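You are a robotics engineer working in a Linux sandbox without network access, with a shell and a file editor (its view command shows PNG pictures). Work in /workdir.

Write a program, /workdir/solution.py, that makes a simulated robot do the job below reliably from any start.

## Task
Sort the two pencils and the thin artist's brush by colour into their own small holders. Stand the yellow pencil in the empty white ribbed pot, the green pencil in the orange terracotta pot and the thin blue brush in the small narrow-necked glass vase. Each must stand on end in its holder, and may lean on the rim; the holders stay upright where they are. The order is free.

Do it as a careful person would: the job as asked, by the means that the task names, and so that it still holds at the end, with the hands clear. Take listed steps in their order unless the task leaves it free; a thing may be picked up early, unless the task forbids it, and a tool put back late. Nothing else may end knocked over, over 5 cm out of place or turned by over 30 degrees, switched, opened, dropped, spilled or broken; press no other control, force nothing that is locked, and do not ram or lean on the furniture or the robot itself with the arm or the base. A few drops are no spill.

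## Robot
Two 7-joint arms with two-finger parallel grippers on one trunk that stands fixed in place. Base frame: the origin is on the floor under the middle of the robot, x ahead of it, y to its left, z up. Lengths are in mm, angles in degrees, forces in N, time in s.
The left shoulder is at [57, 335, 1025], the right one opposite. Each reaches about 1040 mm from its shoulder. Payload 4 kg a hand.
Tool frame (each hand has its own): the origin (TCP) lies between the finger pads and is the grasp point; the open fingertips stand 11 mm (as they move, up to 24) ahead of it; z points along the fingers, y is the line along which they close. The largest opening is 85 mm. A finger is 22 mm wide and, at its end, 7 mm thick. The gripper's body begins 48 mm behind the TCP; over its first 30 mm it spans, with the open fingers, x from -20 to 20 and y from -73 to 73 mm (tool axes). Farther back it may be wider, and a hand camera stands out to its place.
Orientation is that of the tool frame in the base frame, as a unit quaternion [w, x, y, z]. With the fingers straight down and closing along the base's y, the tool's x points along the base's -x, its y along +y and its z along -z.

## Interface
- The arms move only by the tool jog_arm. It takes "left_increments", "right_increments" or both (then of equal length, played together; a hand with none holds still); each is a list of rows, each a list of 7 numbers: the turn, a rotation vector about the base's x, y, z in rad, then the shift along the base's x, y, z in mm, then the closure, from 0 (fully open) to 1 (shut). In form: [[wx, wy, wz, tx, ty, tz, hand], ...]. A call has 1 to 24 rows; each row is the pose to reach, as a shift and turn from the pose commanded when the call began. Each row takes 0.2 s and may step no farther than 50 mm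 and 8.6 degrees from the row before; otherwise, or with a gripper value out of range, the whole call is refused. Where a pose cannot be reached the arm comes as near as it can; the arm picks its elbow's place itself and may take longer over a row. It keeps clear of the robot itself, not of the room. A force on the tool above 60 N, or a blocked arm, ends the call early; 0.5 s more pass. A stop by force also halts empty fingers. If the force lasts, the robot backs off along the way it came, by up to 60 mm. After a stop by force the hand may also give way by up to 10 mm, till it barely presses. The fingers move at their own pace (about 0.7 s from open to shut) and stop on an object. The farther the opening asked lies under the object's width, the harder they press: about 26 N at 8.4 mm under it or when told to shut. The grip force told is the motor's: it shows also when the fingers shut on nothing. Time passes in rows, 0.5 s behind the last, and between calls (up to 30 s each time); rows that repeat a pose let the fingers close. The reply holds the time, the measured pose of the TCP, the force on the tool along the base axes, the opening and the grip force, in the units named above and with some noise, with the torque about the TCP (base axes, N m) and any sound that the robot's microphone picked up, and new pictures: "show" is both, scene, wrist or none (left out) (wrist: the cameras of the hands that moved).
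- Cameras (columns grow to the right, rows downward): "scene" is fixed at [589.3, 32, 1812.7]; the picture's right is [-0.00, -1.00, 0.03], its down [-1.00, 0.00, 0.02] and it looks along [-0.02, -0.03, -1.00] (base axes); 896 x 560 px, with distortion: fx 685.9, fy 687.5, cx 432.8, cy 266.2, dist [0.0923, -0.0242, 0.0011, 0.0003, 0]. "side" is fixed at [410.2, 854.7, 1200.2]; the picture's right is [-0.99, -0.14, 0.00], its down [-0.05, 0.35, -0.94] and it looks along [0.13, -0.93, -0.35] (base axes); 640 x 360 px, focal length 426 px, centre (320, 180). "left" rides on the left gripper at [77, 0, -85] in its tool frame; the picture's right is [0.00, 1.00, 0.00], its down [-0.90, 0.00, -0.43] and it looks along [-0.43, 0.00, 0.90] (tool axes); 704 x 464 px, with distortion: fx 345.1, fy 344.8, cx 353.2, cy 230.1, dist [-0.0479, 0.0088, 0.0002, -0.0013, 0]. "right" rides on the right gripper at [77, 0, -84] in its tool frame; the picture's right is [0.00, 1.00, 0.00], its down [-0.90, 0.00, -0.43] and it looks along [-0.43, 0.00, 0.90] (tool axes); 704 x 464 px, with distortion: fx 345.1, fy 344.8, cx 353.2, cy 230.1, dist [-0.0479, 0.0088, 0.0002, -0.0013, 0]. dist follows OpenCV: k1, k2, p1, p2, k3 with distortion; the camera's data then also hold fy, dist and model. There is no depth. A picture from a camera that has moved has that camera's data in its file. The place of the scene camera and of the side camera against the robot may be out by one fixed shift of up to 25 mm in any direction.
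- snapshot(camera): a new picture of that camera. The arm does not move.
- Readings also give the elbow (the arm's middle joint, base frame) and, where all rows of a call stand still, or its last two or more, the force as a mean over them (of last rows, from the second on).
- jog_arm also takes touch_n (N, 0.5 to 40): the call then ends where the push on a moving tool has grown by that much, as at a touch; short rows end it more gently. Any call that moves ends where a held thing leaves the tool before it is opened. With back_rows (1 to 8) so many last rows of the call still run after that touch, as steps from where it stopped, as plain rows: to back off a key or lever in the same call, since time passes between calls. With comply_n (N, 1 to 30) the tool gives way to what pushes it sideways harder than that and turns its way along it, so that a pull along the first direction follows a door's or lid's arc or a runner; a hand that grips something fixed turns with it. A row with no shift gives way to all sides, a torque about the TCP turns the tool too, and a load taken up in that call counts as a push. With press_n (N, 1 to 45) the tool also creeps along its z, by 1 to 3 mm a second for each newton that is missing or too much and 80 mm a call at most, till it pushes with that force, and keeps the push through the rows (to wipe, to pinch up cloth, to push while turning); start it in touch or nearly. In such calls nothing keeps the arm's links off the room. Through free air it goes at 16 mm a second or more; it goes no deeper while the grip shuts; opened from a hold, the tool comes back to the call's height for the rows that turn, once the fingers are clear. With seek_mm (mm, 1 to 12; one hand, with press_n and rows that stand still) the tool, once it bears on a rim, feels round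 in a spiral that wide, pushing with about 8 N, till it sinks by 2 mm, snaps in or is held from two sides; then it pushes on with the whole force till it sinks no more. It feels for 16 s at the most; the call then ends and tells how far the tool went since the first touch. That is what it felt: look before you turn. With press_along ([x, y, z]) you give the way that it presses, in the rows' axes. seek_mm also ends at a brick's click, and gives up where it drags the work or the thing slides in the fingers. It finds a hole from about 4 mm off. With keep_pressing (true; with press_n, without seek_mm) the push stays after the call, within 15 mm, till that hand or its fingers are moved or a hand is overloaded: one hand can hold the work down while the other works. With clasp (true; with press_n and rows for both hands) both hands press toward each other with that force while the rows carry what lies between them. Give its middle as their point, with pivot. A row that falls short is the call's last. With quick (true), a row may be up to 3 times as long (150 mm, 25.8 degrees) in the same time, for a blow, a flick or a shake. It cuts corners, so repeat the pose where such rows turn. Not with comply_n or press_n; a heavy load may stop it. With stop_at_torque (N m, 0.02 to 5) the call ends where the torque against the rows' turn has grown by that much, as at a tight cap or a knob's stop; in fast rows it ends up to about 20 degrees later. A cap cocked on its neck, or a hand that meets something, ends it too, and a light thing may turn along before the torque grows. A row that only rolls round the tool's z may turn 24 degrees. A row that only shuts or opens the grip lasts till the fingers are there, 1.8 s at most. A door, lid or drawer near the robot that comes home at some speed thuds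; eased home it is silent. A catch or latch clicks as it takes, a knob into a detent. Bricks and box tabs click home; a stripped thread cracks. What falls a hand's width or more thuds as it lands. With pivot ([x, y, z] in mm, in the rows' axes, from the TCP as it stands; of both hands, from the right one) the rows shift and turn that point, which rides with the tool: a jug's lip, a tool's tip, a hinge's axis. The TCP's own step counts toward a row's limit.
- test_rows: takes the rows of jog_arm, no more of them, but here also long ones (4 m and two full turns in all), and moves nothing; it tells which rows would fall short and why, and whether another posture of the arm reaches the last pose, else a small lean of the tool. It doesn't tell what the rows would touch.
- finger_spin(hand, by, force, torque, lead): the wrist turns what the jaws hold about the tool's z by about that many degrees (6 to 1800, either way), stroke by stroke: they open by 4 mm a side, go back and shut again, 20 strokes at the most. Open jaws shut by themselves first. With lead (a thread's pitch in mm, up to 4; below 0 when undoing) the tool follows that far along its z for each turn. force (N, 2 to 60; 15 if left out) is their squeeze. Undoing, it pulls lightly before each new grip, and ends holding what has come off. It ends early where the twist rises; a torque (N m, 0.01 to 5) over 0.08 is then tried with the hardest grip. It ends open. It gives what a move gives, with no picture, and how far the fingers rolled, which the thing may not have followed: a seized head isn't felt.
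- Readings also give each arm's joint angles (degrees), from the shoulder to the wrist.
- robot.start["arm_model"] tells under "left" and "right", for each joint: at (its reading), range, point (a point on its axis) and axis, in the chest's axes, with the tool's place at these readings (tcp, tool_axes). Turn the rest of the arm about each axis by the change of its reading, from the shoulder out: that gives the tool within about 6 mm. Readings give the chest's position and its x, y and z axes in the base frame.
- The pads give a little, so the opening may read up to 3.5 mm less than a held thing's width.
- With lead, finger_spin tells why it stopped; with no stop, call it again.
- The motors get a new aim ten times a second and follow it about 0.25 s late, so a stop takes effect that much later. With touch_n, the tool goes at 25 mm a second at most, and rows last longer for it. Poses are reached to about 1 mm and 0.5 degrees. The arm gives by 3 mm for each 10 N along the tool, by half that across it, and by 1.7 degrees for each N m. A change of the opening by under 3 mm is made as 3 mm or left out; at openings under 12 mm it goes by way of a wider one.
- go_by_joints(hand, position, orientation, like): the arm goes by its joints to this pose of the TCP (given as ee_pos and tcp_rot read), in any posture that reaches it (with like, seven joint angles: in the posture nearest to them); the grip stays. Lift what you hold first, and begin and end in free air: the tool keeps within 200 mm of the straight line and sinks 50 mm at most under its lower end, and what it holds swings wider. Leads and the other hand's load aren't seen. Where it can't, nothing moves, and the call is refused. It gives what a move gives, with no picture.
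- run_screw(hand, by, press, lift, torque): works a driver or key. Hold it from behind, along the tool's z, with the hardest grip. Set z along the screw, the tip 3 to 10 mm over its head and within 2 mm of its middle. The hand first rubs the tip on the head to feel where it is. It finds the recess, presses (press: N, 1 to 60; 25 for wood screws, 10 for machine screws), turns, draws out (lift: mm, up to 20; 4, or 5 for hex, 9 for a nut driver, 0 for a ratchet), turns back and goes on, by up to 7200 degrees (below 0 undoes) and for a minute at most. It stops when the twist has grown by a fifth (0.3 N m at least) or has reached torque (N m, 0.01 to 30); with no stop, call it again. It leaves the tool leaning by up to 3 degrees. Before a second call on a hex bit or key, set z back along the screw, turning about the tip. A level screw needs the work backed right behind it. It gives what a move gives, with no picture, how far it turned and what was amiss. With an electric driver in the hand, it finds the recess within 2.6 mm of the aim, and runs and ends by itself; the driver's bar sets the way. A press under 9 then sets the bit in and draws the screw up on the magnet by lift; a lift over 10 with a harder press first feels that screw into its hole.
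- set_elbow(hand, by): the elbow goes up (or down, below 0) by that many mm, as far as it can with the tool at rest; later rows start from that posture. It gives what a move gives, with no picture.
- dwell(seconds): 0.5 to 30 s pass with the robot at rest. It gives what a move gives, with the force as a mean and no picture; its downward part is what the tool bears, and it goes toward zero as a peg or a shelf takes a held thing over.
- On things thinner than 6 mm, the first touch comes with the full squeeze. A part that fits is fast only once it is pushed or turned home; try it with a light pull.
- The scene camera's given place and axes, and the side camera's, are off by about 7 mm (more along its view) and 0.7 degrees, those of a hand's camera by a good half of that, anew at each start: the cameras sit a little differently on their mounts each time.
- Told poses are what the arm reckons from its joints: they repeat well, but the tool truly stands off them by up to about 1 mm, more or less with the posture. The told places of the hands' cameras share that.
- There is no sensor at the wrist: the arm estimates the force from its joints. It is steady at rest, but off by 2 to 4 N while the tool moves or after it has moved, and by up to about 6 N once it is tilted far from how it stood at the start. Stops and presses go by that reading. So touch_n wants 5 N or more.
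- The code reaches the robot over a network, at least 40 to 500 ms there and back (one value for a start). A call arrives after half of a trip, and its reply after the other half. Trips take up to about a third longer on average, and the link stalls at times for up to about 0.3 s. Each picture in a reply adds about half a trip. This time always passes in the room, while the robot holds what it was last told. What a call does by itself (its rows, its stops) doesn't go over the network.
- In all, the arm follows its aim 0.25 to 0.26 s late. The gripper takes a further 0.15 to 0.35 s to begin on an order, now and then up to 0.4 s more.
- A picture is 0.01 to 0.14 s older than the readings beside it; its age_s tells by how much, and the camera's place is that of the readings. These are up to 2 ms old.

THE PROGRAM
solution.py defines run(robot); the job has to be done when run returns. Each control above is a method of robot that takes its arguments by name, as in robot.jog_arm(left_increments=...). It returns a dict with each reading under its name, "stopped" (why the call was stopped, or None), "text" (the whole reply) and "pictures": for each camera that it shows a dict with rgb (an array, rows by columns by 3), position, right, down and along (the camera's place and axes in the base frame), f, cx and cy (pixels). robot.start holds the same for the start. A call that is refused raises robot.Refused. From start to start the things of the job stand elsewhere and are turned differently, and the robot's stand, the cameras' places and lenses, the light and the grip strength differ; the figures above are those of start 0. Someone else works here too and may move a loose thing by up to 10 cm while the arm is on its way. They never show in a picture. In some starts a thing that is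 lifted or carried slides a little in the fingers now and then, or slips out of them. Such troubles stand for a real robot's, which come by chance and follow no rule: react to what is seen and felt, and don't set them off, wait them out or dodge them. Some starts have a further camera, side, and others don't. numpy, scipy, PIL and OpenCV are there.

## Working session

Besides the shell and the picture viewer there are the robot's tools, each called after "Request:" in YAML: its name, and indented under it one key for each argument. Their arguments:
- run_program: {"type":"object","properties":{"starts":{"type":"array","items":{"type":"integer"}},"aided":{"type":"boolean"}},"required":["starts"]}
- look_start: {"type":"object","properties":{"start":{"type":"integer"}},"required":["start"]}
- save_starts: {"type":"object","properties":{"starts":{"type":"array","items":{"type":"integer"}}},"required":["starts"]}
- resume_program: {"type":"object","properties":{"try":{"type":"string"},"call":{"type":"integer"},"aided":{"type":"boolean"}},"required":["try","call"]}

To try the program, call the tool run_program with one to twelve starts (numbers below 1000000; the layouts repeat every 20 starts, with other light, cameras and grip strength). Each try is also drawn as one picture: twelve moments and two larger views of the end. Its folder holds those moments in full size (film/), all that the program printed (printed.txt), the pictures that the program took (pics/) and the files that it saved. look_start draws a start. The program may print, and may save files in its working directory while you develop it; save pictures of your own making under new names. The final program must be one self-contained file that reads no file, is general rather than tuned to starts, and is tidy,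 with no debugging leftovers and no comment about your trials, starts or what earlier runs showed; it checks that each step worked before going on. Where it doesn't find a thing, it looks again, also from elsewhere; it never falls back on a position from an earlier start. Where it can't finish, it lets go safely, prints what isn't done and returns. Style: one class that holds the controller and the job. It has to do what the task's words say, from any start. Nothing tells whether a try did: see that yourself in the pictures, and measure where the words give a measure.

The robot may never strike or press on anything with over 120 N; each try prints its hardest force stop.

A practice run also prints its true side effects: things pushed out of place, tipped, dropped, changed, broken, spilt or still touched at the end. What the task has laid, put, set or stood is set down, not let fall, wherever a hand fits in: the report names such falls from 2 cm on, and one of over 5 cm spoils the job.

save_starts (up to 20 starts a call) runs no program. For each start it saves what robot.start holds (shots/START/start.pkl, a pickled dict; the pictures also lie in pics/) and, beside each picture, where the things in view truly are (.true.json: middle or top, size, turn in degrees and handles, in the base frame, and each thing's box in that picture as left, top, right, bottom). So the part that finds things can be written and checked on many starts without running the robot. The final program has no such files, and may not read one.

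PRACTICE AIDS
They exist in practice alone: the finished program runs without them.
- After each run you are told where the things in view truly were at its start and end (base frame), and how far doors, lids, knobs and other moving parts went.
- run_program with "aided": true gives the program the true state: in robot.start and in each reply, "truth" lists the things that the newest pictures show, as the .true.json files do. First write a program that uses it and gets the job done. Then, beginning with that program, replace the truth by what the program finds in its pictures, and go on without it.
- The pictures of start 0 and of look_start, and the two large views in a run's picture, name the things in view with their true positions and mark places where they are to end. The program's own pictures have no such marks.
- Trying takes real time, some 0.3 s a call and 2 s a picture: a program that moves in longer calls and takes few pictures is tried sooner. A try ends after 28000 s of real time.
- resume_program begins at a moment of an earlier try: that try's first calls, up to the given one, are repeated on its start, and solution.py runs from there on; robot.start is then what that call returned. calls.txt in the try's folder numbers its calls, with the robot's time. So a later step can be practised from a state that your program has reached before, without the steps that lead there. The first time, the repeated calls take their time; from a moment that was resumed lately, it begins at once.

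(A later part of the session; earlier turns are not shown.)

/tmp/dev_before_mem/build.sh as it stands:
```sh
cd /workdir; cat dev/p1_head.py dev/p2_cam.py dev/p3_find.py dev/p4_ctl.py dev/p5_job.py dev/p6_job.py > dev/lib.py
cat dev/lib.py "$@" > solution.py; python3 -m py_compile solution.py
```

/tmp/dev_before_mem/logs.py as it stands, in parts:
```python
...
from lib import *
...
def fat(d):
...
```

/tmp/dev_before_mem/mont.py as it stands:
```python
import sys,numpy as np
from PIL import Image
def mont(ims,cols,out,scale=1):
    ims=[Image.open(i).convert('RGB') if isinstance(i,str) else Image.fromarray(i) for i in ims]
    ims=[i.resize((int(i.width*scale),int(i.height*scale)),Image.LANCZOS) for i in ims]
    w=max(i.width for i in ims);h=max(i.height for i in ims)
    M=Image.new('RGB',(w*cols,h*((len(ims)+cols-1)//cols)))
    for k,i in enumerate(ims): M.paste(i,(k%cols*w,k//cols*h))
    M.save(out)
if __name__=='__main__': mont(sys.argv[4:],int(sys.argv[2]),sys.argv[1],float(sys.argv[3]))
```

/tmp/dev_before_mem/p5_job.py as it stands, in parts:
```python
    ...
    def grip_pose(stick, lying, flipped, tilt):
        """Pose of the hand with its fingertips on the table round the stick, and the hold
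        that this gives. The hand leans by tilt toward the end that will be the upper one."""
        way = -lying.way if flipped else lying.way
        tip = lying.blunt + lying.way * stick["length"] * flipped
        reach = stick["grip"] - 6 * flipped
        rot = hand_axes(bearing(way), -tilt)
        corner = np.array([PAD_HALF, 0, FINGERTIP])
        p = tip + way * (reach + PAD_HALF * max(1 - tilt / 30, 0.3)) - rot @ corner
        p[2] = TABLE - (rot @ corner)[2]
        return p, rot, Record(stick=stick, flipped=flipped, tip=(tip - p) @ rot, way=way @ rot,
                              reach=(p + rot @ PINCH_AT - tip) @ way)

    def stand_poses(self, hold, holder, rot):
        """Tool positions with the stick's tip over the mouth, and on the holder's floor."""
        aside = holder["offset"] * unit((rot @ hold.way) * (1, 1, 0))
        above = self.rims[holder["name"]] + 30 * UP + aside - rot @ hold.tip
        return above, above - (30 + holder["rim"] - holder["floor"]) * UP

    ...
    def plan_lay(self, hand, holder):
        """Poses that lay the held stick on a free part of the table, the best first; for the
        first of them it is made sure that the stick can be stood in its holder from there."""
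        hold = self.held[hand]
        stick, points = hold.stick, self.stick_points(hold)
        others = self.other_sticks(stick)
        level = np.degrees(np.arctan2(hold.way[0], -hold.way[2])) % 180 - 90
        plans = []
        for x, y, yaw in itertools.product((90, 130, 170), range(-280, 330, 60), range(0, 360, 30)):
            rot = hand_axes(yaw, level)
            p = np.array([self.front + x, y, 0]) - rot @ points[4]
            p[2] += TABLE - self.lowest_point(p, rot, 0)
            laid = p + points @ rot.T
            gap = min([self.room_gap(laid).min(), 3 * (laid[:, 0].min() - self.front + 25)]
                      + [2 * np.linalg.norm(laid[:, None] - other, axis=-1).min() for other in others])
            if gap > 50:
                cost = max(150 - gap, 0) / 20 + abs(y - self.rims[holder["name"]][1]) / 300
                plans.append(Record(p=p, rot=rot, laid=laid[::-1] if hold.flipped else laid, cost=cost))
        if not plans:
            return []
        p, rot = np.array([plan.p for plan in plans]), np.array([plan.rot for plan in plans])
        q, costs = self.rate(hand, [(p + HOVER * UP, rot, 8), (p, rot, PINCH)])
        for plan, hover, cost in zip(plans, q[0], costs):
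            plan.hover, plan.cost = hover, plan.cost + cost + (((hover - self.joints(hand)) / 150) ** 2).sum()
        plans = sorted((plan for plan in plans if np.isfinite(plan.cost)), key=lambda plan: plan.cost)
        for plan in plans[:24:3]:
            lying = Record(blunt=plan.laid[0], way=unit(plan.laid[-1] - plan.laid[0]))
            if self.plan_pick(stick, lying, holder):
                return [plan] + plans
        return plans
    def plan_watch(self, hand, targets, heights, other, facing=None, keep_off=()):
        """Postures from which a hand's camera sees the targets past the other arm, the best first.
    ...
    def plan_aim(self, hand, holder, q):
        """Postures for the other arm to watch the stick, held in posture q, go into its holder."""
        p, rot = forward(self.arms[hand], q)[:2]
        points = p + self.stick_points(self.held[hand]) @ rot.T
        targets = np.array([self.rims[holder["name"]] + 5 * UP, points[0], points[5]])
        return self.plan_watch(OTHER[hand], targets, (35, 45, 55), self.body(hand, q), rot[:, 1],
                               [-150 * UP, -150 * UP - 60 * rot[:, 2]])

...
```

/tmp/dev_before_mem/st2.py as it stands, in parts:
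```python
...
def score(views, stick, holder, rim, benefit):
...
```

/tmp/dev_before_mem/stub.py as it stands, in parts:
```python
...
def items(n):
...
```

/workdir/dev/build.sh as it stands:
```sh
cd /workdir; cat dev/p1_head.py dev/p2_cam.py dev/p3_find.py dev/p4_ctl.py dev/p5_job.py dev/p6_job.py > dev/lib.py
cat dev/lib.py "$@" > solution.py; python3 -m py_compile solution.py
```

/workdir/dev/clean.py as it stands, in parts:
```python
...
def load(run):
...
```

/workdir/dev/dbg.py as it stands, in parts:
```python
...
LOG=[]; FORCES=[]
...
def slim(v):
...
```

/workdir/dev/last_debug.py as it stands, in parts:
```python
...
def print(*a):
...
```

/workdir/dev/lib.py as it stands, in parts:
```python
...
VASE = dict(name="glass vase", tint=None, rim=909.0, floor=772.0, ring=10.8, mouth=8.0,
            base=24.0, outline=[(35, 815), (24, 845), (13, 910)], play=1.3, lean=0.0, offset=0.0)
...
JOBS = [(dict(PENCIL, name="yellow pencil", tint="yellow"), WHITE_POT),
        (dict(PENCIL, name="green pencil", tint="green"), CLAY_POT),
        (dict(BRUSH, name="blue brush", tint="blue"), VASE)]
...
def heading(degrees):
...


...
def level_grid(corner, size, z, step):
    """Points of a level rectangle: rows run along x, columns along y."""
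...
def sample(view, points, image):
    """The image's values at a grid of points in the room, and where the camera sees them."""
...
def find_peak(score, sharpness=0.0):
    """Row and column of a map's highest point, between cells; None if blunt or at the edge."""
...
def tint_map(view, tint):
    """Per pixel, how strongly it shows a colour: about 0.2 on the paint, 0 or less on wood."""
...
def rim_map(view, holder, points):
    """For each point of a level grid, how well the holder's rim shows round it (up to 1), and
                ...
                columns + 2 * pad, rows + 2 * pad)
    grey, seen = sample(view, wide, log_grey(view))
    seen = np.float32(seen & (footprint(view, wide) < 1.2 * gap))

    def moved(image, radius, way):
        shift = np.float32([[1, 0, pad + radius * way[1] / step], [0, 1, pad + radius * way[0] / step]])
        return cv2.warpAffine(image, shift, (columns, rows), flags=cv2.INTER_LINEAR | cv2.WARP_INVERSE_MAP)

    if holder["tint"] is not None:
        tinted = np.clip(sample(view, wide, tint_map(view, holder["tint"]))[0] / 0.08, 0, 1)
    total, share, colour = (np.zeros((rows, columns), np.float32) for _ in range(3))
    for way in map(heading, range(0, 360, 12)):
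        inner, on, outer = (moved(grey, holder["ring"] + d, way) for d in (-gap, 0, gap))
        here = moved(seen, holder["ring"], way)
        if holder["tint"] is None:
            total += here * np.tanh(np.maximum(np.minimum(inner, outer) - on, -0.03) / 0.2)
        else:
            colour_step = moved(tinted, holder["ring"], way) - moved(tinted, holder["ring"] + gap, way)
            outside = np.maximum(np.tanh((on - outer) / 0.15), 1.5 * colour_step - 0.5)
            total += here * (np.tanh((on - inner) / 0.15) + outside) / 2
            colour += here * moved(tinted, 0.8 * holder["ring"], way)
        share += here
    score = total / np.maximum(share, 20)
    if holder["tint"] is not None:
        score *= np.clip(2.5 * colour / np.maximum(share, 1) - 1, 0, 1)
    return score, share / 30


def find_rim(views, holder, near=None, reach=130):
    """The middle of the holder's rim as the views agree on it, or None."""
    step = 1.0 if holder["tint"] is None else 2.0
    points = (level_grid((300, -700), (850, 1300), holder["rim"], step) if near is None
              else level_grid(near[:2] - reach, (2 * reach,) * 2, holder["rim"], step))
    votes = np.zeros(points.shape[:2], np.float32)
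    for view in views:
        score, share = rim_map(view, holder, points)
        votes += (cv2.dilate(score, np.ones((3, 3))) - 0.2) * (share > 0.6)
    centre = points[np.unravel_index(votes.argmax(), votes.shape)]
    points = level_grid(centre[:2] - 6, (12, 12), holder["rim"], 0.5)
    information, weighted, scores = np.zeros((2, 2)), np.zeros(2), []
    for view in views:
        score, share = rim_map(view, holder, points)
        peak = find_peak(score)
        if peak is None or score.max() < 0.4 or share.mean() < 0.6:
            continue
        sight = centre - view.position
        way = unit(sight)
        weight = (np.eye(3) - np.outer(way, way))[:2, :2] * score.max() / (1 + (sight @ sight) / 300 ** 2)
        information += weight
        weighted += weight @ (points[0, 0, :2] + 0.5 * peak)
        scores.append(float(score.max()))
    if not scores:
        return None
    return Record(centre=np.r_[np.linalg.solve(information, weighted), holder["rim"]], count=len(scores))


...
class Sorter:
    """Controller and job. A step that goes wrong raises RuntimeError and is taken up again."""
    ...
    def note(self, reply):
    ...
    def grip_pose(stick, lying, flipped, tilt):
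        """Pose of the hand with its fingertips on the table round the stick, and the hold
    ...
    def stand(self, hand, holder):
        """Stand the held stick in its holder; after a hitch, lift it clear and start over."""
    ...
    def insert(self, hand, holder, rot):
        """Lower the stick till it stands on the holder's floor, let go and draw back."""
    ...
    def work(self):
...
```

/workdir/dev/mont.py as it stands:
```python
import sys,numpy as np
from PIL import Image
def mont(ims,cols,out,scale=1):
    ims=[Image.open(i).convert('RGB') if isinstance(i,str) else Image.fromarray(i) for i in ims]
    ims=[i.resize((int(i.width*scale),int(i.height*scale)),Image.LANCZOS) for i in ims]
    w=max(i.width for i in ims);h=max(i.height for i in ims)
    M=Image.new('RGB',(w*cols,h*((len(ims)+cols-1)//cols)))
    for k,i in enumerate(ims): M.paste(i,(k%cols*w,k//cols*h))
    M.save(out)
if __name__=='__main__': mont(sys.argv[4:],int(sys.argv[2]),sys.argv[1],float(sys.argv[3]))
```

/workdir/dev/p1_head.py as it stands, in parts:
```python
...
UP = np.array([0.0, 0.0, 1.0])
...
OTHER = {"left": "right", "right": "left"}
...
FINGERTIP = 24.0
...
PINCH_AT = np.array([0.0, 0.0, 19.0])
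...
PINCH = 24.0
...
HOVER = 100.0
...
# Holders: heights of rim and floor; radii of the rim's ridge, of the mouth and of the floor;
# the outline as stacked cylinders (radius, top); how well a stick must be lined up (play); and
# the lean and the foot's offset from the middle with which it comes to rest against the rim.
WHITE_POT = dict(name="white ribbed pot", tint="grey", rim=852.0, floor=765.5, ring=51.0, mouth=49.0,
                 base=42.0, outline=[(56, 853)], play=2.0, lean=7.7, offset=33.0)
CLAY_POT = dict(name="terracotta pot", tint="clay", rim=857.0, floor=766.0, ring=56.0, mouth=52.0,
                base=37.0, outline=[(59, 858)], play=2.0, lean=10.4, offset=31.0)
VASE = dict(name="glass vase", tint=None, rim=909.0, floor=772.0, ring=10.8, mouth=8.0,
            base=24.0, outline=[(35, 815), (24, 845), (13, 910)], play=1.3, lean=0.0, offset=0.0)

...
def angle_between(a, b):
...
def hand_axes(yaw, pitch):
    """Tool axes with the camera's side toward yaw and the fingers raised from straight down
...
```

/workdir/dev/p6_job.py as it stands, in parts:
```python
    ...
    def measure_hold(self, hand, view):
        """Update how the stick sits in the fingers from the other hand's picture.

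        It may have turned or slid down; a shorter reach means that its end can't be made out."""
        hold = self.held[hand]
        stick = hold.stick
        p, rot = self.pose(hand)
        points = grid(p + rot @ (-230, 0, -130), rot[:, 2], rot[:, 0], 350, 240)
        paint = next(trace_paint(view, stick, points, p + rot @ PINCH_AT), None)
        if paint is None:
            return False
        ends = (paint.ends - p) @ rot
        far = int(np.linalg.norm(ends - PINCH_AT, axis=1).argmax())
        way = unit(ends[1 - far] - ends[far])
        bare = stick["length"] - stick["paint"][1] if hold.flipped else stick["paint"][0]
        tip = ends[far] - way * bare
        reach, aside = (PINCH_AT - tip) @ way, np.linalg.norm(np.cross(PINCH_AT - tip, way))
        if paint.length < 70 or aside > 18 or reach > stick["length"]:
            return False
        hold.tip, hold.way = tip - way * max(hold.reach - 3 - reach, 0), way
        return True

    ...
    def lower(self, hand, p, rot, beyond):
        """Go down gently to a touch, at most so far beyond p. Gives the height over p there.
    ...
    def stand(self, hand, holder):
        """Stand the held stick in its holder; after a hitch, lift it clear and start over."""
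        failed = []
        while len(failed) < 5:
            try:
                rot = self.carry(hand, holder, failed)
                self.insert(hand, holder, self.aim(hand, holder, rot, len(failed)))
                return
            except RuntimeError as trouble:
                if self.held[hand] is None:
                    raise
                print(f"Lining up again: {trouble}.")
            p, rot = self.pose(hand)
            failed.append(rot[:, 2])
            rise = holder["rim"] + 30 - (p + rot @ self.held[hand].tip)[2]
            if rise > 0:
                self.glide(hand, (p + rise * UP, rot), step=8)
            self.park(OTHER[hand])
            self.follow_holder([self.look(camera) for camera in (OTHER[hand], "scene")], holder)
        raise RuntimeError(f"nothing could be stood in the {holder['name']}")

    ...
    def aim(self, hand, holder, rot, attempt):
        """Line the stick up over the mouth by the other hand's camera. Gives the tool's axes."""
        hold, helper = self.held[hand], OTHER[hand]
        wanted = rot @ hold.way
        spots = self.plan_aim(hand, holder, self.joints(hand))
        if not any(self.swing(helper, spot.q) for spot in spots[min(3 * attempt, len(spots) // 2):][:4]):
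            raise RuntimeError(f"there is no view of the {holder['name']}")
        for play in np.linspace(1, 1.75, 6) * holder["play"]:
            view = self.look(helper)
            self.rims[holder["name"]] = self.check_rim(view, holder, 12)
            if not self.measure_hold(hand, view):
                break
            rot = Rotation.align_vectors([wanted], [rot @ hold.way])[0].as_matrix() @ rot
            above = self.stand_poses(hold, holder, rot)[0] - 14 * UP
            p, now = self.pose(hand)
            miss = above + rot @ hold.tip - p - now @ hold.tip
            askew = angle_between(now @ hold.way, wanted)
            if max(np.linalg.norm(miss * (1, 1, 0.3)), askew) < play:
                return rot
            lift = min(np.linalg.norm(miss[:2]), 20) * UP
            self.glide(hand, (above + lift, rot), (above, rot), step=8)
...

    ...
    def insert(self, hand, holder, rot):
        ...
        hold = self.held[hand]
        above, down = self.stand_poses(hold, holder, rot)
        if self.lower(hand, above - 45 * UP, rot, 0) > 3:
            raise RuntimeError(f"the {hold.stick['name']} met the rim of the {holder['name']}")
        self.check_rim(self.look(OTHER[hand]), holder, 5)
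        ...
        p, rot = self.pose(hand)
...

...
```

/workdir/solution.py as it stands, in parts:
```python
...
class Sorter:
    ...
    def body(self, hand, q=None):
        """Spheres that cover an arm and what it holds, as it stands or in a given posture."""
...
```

View /workdir/v.png

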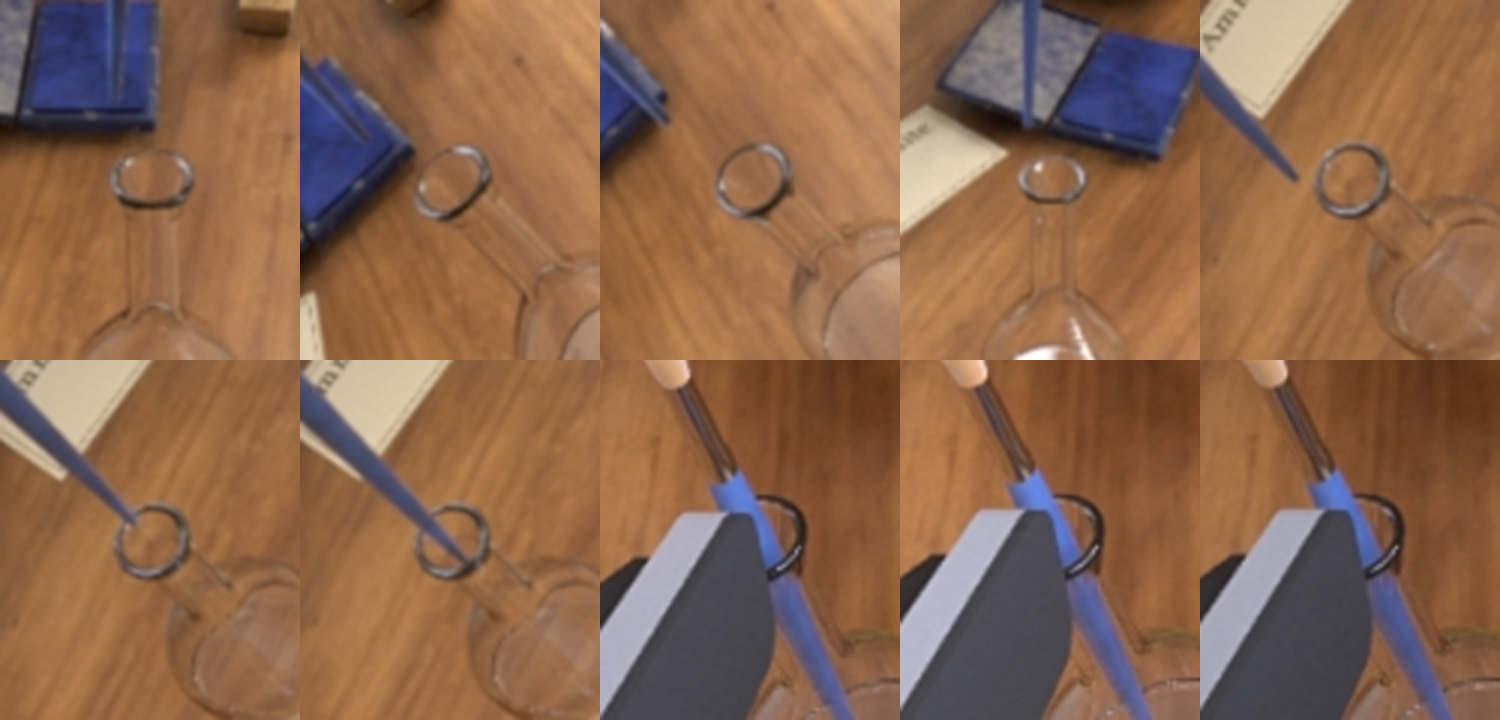

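```bash
cd /workdir && cat > dev/st15.py <<'EOF'
import sys; sys.path.insert(0,'/workdir/dev')
from logs import *
import lib
D=[]
for f in sorted(glob.glob('/workdir/runs/02[5-9]*/log.pkl')+glob.glob('/workdir/runs/03[0-2]*/log.pkl')):
    try: L=pickle.load(open(f,'rb'))
    except Exception: continue
    if 'glass vase' not in L['rims']: continue
    k=L['rims']['glass vase']; n=0
    for d in L['views']:
        if 'gain' not in d or 'rims' not in d: continue
        kn=d['rims'].get('glass vase',k)
        if np.linalg.norm(kn-k)>3: continue
        blue=any(h and h['stick']['tint']=='blue' for h in d['held'].values())
        if (d['tag'] in('aim','insert') and blue) or (d['tag'] in('overview','<listcomp>') and (n<3 or d['n']>len(L['views'])-4)):
            n+=d['tag'] not in('aim','insert'); D.append(dict(run=f.split('/')[3],k=k,d=d))
pickle.dump(D,open('/tmp/vaseviews.pkl','wb')); print(len(D),len({x['run'] for x in D}))
EOF
python3 dev/st15.py; cat > dev/st16.py <<'EOF'
import sys; sys.path.insert(0,'/workdir/dev')
from logs import *
import lib
np.set_printoptions(precision=2)
D=pickle.load(open('/tmp/vaseviews.pkl','rb'))
G=lib.log_grey
def lin(w,c): 
    return lambda v: np.log(np.maximum((v.rgb*np.float32(v.gain))@np.float32(w),0)+c)
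VAR=dict(grey=G,red=lin((1,0,0),12),r3=lin((1,0,-.3),15),r5=lin((1,0,-.5),20),r8=lin((1,0,-.8),30))
res={k:[] for k in VAR}
for x in D:
    v=fat(dict(x['d'])); k=x['k']; pts=level_grid(k[:2]-40,(80,80),909,1.0); d=np.linalg.norm(pts-k,axis=-1)
    for name,f in VAR.items():
        lib.log_grey=f; s,sh=rim_map(v,VASE,pts)
        if sh[d<3].mean()<0.9: break
        res[name].append((v.tag in('aim','insert'),s[d<4].max(),s[d>7].max(),v.camera=='scene'))
for name,r in res.items():
    r=np.array(r,float)
    for lab,m in(('aim',r[:,0]==1),('wrist',(r[:,0]==0)&(r[:,3]==0)),('scene',r[:,3]==1)):
        print(name,lab,m.sum(),'true',np.percentile(r[m,1],[0,2,5,15,50]),'false',np.percentile(r[m,2],[50,95,100]))
EOF
python3 dev/st16.py
```

```text
367 41
grey aim 142 true [0.19 0.3  0.41 0.62 0.68] false [0.2  0.27 0.3 ]
grey wrist 65 true [0.32 0.33 0.35 0.43 0.65] false [0.15 0.27 0.39]
grey scene 79 true [0.68 0.71 0.72 0.78 0.87] false [0.17 0.24 0.25]
red aim 142 true [0.22 0.4  0.52 0.64 0.7 ] false [0.2  0.28 0.32]
red wrist 65 true [0.27 0.31 0.36 0.45 0.63] false [0.14 0.23 0.35]
red scene 79 true [0.56 0.62 0.66 0.75 0.84] false [0.16 0.23 0.26]
r3 aim 142 true [0.25 0.48 0.58 0.65 0.7 ] false [0.19 0.27 0.31]
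r3 wrist 65 true [0.08 0.23 0.31 0.36 0.59] false [0.15 0.22 0.28]
r3 scene 79 true [0.38 0.43 0.54 0.64 0.83] false [0.15 0.21 0.25]
r5 aim 142 true [0.26 0.54 0.59 0.64 0.69] false [0.19 0.25 0.33]
r5 wrist 65 true [-0.06  0.11  0.18  0.28  0.47] false [0.16 0.23 0.24]
r5 scene 79 true [0.17 0.18 0.32 0.44 0.8 ] false [0.14 0.21 0.23]
r8 aim 142 true [0.34 0.52 0.55 0.61 0.68] false [0.17 0.24 0.27]
r8 wrist 65 true [-0.12 -0.03  0.03  0.14  0.33] false [0.12 0.22 0.26]
r8 scene 79 true [-0.09 -0.03  0.04  0.2   0.63] false [0.11 0.19 0.21]
```

```bash
cd /workdir && python3 - <<'EOF'
def sub(f,a,b):
    s=open(f).read(); assert s.count(a)==1,(f,a,s.count(a)); open(f,'w').write(s.replace(a,b))
f='dev/p3_find.py'
sub(f,'''    if holder["tint"] is not None:
        tinted = np.clip(sample(view, wide, tint_map(view, holder["tint"]))[0] / 0.08, 0, 1)
    total,''','''    if holder["tint"] is None:
        # A glass rim is dark or, where it mirrors something light, less warm than what is behind it.
        warmth = np.maximum(view.rgb @ np.float32(view.gain * (1, 0, -0.5)), 0)
        warmth = sample(view, wide, np.log(warmth + 20))[0]
    else:
        tinted = np.clip(sample(view, wide, tint_map(view, holder["tint"]))[0] / 0.08, 0, 1)
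    total,''')
sub(f,'''        inner, on, outer = (moved(grey, holder["ring"] + d, way) for d in (-gap, 0, gap))
        here = moved(seen, holder["ring"], way)
        if holder["tint"] is None:
            total += here * np.tanh(np.maximum(np.minimum(inner, outer) - on, -0.03) / 0.2)
        else:
''','''        here = moved(seen, holder["ring"], way)
        if holder["tint"] is None:
            dips = [np.minimum(inner, outer) - on for inner, on, outer in (across(grey, way), across(warmth, way))]
            total += here * np.tanh(np.maximum(np.maximum(*dips), -0.03) / 0.2)
        else:
            inner, on, outer = across(grey, way)
''')
sub(f,'''flags=cv2.INTER_LINEAR | cv2.WARP_INVERSE_MAP)

''','''flags=cv2.INTER_LINEAR | cv2.WARP_INVERSE_MAP)

    def across(image, way):
        return [moved(image, holder["ring"] + d, way) for d in (-gap, 0, gap)]

''')
sub(f,'''        peak = find_peak(score)
        if peak is None or score.max() < 0.4''','''        peak = find_peak(cv2.GaussianBlur(score, (0, 0), 1.5))
        if peak is None or score.max() < 0.4''')
EOF
cp dev/lib.py dev/oldlib.py; sh dev/build.sh
cat > dev/st16.py <<'EOF'
import sys; sys.path.insert(0,'/workdir/dev')
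from logs import *
import lib,oldlib
np.set_printoptions(precision=2)
D=pickle.load(open('/tmp/vaseviews.pkl','rb'))
res=dict(old=[],new=[]); low=[]
for x in D:
    v=fat(dict(x['d'])); k=x['k']; pts=level_grid(k[:2]-40,(80,80),909,1.0); d=np.linalg.norm(pts-k,axis=-1)
    for name,m in(('old',oldlib),('new',lib)):
        s,sh=m.rim_map(v,VASE,pts)
        if sh[d<3].mean()<0.9: break
        r=m.find_rim([v],VASE,k,12)
        res[name].append((v.tag in('aim','insert'),s[d<4].max(),s[d>7].max(),v.camera=='scene',np.nan if r is None else np.linalg.norm(r.centre-k)))
        if name=='new' and s[d<4].max()<0.5: low.append((x['run'],v.n,v.tag,round(float(s[d<4].max()),2)))
for name,r in res.items():
    r=np.array(r,float)
    for lab,m in(('aim',r[:,0]==1),('wrist',(r[:,0]==0)&(r[:,3]==0)),('scene',r[:,3]==1)):
        print(name,lab,m.sum(),'true',np.percentile(r[m,1],[0,2,5,15,50]),'false',np.percentile(r[m,2],[50,95,100]),'none',np.isnan(r[m,4]).sum(),'err',np.nanpercentile(r[m,4],[50,95,100]))
print(low)
EOF
python3 dev/st16.py
```

```text
old aim 142 true [0.19 0.3  0.41 0.62 0.68] false [0.2  0.27 0.3 ] none 5 err [0.08 0.52 2.09]
old wrist 65 true [0.32 0.33 0.35 0.43 0.65] false [0.15 0.27 0.39] none 6 err [0.85 1.87 2.09]
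old scene 79 true [0.68 0.71 0.72 0.78 0.87] false [0.17 0.24 0.25] none 2 err [1.03 1.95 2.35]
new aim 142 true [0.3  0.56 0.65 0.67 0.72] false [0.25 0.33 0.36] none 1 err [0.29 0.68 2.05]
new wrist 65 true [0.32 0.41 0.42 0.46 0.65] false [0.21 0.3  0.44] none 1 err [0.85 1.68 2.13]
new scene 79 true [0.69 0.71 0.72 0.78 0.88] false [0.2  0.27 0.31] none 0 err [1.   1.79 2.34]
[('028_start117', 18, 'overview', 0.43), ('028_start142', 18, 'overview', 0.5), ('028_start142', 42, 'overview', 0.48), ('030_start203', 18, 'overview', 0.45), ('030_start203', 66, 'aim', 0.3), ('031_start203', 18, 'overview', 0.45), ('031_start203', 47, 'overview', 0.44), ('031_start317', 18, 'overview', 0.42), ('032_start302', 18, 'overview', 0.46), ('032_start302', 47, 'overview', 0.43), ('032_start317', 18, 'overview', 0.42), ('032_start317', 42, 'overview', 0.47), ('032_start401', 18, 'overview', 0.41), ('032_start401', 53, 'overview', 0.32), ('032_start409', 59, 'aim', 0.41)]
```

```bash
cd /workdir && python3 - <<'EOF'
def sub(f,a,b):
    s=open(f).read(); assert s.count(a)==1,(f,a,s.count(a)); open(f,'w').write(s.replace(a,b))
f='dev/p1_head.py'
sub(f,'''# the outline as stacked cylinders (radius, top); how well a stick must be lined up (play); and
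# the lean and the foot's offset from the middle with which it comes to rest against the rim.
''','''# the outline as stacked cylinders (radius, top); how high over the rim a stick is brought in,
# in case it has slid down in the fingers (headroom), and how well it must be lined up (play);
# and the lean and the foot's offset from the middle with which it comes to rest against the rim.
''')
sub(f,'outline=[(56, 853)], play','outline=[(56, 853)], headroom=30.0, play')
sub(f,'outline=[(59, 858)], play','outline=[(59, 858)], headroom=30.0, play')
sub(f,'''VASE = dict(name="glass vase", tint=None, rim=909.0, floor=772.0, ring=10.8, mouth=8.0,
            base=24.0, outline=[(35, 815), (24, 845), (13, 910)], play=1.3, lean=0.0, offset=0.0)''',
'''VASE = dict(name="glass vase", tint=None, rim=909.0, floor=772.0, ring=10.8, mouth=8.0, base=24.0,
            outline=[(35, 815), (24, 845), (13, 910)], headroom=70.0, play=1.3, lean=0.0, offset=0.0)''')
f='dev/p3_find.py'
sub(f,'''            dips = [np.minimum(inner, outer) - on for inner, on, outer in (across(grey, way), across(warmth, way))]
''','''            profiles = across(grey, way), across(warmth, way)
            dips = [np.minimum(inner, outer) - on for inner, on, outer in profiles]
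''')
f='dev/p5_job.py'
sub(f,'''reach=(p + rot @ PINCH_AT - tip) @ way)''','''reach=(p + rot @ PINCH_AT - tip) @ way, loose=False)''')
sub(f,'''"""Tool positions with the stick's tip over the mouth, and on the holder's floor."""''','''"""Tool positions with the stick's tip level with the rim, and on the holder's floor."""''')
sub(f,'''        above = self.rims[holder["name"]] + 30 * UP + aside - rot @ hold.tip
        return above, above - (30 + holder["rim"] - holder["floor"]) * UP''','''        entry = self.rims[holder["name"]] + aside - rot @ hold.tip
        return entry, entry - (holder["rim"] - holder["floor"]) * UP''')
sub(f,'''        above, down = self.stand_poses(hold, holder, rot)
        back = down - 55 * rot[:, :, 2]
''','''        entry, down = self.stand_poses(hold, holder, rot)
        above, back = entry + holder["headroom"] * UP, down - 55 * rot[:, :, 2]
''')
sub(f,'''        level = np.degrees(np.arctan2(hold.way[0], -hold.way[2])) % 180 - 90
''','''        level = np.clip(np.degrees(np.arctan2(hold.way[0], -hold.way[2])) % 180 - 90, -45, 45)
        droop = max(-(points @ hand_axes(0, level)[2]).min() - FINGERTIP, 0)
''')
sub(f,'''[(p + HOVER * UP, rot, 8), (p, rot, PINCH)])''','''[(p + (HOVER + droop) * UP, rot, 8), (p, rot, PINCH)])''')
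sub(f,'''        return self.plan_watch(OTHER[hand], targets, (35, 45, 55), self.body(hand, q), rot[:, 1],
                               [-150 * UP, -150 * UP - 60 * rot[:, 2]])''','''        descent = (holder["floor"] - holder["rim"] - holder["headroom"]) * UP
        return self.plan_watch(OTHER[hand], targets, (35, 45, 55), self.body(hand, q), rot[:, 1],
                               [descent / 2, descent, descent - 60 * rot[:, 2]])''')
f='dev/p6_job.py'
sub(f,'''        hold.tip, hold.way = tip - way''','''        hold.loose = reach > hold.reach + 25 or angle_between(way, hold.way) > 20
        hold.tip, hold.way = tip - way''')
sub(f,'''"""Stand the held stick in its holder; after a hitch, lift it clear and start over."""
        failed = []
        while len(failed) < 5:''','''"""Stand the held stick in its holder; after a hitch, lift it clear and start over.

        One that has worked loose may hang askew between the pads, and has to be gripped anew."""
        failed = []
        while len(failed) < 5 and not self.held[hand].loose:''')
sub(f,'''rise = holder["rim"] + 30 - (p''','''rise = holder["rim"] + holder["headroom"] - (p''')
sub(f,'''                break
            rot = Rotation.align''','''                break
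            if hold.loose:
                raise RuntimeError(f"the {hold.stick['name']} has worked loose in the fingers")
            rot = Rotation.align''')
sub(f,'''rot)[0] - 14 * UP''','''rot)[0] + 16 * UP''')
sub(f,'''        above, down = self.stand_poses(hold, holder, rot)
        if self.lower(hand, above - 45 * UP, rot, 0) > 3:''','''        entry, down = self.stand_poses(hold, holder, rot)
        if self.lower(hand, entry - 15 * UP, rot, 0) > 3:''')
EOF
sh dev/build.sh && python3 dev/lint.py solution.py; grep -n "above" solution.py; python3 dev/logs.py 030_start203 1 1.3 66
```

```text
unused def __init__
1042:        above, back = entry + holder["headroom"] * UP, down - 55 * rot[:, :, 2]
1043:        q, cost = self.rate(hand, [(above, rot, 8), (down, rot, RELEASE), (back, rot, RELEASE),
1435:            above = self.stand_poses(hold, holder, rot)[0] + 16 * UP
1437:            miss = above + rot @ hold.tip - p - now @ hold.tip
1442:            self.glide(hand, (above + lift, rot), (above, rot), step=8)
```

View /workdir/v.png

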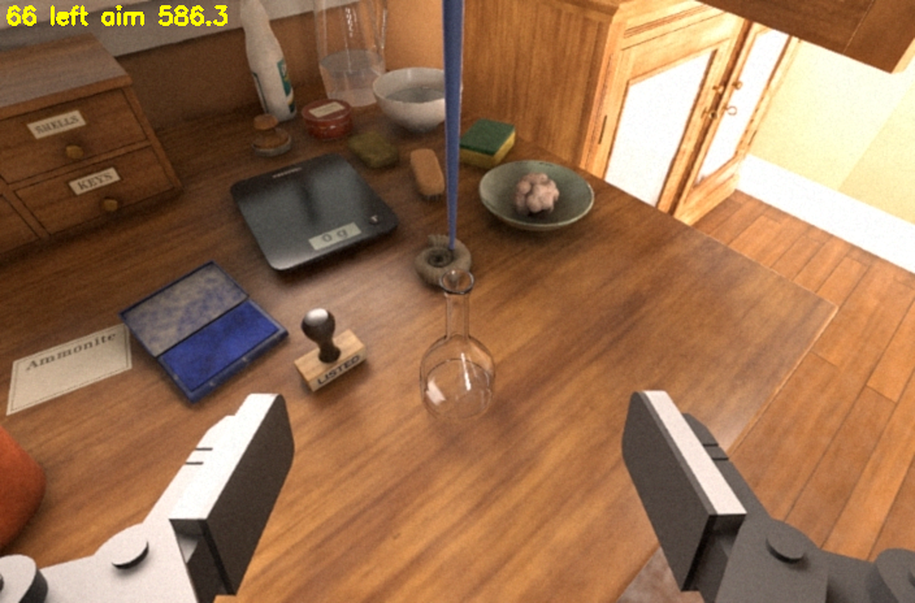

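```bash
cd /workdir && ls shots | tr '\n' ' '; python3 - <<'EOF'
import sys,pickle; sys.path.insert(0,'/workdir/dev')
from clean import *
V=pickle.load(open('/tmp/v606.pkl','rb'))
M={};G={}
for v in V.values():
    M[v.camera]=np.r_[(v.position-v.told_position)@v.told_axes,np.degrees(Rotation.from_matrix(v.told_axes.T@v.axes).as_rotvec())]; G[v.camera]=v.gain
pickle.dump((M,G),open('/workdir/dev/m606.pkl','wb'))
EOF
cat > dev/probe4.py <<'EOF'

def run(robot):
    st=pickle.load(open('/workdir/shots/6/start.pkl','rb')); keep=robot.start
    class R: start=st; Refused=robot.Refused
    s=Sorter(R); s.robot=robot; s.note(keep); s.note(robot.dwell(seconds=0.5)); s.closure['left']=1.0
    L=pickle.load(open('/workdir/runs/032_start406/log.pkl','rb'))
    s.clutter=np.load('/workdir/runs/032_start406/clutter.npz')['c'].astype(np.float32); s.rims=L['rims']; s.front=372
    s.mounts,s.gains=pickle.load(open('/workdir/dev/m606.pkl','rb'))
    s.standing={'yellow pencil':(np.array([757,135,766.]),np.array([765,159,937.])),'green pencil':(np.array([756,-32,766.]),np.array([782,-14,937.]))}
    s.held['left']=s.grip_pose(JOBS[2][0],Record(blunt=np.array([367,-108,764.6]),way=heading(15)),False,10)[2]
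    try: s.stand('left',VASE)
    except RuntimeError as e: print('Trying again:',e)
    s.work()
    pickle.dump(dict(views=[slim(v) for v in LOG],survey=[],rims=s.rims,mounts=s.mounts),open('log.pkl','wb'))
EOF
sh dev/build.sh dev/dbg.py dev/trace.py dev/probe4.py
```

```text
0 1 10 11 12 13 14 15 16 17 18 19 2 3 4 5 6 7 8 9 
```

Request:
resume_program:
  try: "045_start606"
  call: 141

```text
start 606: the program ran to its end; ended at 409 s after 21 calls; force stops 0; side effects: none; picture: runs/048_start606/film.png
truly, at the start (base frame, mm): pencil middle [565.0, 241.0, 764.0], turned 178.0 degrees; ribbed pot middle [747.0, 105.0, 807.0], turned 59.0 degrees; pencil middle [418.0, 99.0, 764.0], turned -114.0 degrees; spare pot top [730.0, -50.0, 767.0], turned -90.0 degrees; art brush middle [475.0, -79.0, 765.0], turned 15.0 degrees; bud vase top [521.0, -345.0, 772.0], turned -68.0 degrees; bud vase middle [521.0, -345.0, 835.0], turned -68.0 degrees; small moss ball middle [695.0, 335.0, 850.0], turned -90.0 degrees; moss crumb middle [664.0, 253.0, 763.0], turned -22.0 degrees; moss crumb middle [682.0, 203.0, 764.0], turned -59.0 degrees; rubber stamp middle [675.0, -320.0, 799.0], turned -90.0 degrees; moss crumb middle [690.0, 265.0, 764.0], turned 2.0 degrees; grey pot middle [695.0, 335.0, 791.0], turned -90.0 degrees; moss crumb middle [720.0, 244.0, 764.0], turned -75.0 degrees; terracotta pot middle [730.0, -50.0, 809.0], turned -90.0 degrees
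truly, at the end (base frame, mm): pencil middle [761.0, 147.0, 851.0], turned 79.0 degrees; ribbed pot middle [747.0, 105.0, 807.0], turned 59.0 degrees; pencil middle [769.0, -23.0, 852.0], turned 39.0 degrees; spare pot top [730.0, -50.0, 767.0], turned -90.0 degrees; art brush middle [520.0, -345.0, 885.0], turned -71.0 degrees; bud vase top [521.0, -345.0, 772.0], turned -68.0 degrees; hand vacuum power button middle [716.0, 533.0, 912.0], slid to -0.0 (shut 0.0, open 2.0); bud vase middle [521.0, -345.0, 835.0], turned -68.0 degrees
truly, parts that move: ink pad lid turns from 0 (shut) to 172 (open) degrees: 172 at the start, 172 to 172 on the way, 172 at the end; specimen scale tare button slides from 0 (shut) to 2 (open) mm: -0 at the start, -0 to -0 on the way, -0 at the end; hand vacuum power button slides from 0 (shut) to 2 (open) mm: -0 at the start, -0 to -0 on the way, -0 at the end
```

```bash
cd /workdir && cut -c1-190 $(ls -d runs/*_start606 | tail -1)/detail.txt
```

```text
 365.5 carry ('w=8.3 tip [-157.5   49. ] ang 80.0 mid [ 520.4 -345.6 1091.7]', [0.49, -0.85, -0.17])
 368.2 check_rim [ 520.8 -343.9  909. ]
 368.2 measure_hold (True, 'w=8.3 tip [-152.9   56.1] ang 76.8 mid [ 521.1 -347.2 1094.3]', [], 0)
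 371.2 check_rim [ 520.8 -344.1  909. ]
 371.2 measure_hold (True, 'w=8.3 tip [-152.9   56.3] ang 76.9 mid [ 520.4 -344.2 1035.8]', [], 1)
 374.9 lower (0.0, [0.9, -0.6, 3.6])
 374.9 check_rim [ 520.8 -344.   909. ]
 383.9 lower (0.5, [0.9, -1.4, 3.5])
 407.4 confirm ('yellow', (array([759.5, 146.4, 851.5]), 9))
 407.4 confirm ('green', (array([768.7, -21.6, 851.4]), 11))
 407.4 confirm ('blue', (array([ 520.2, -348.1,  883.9]), 2))
```

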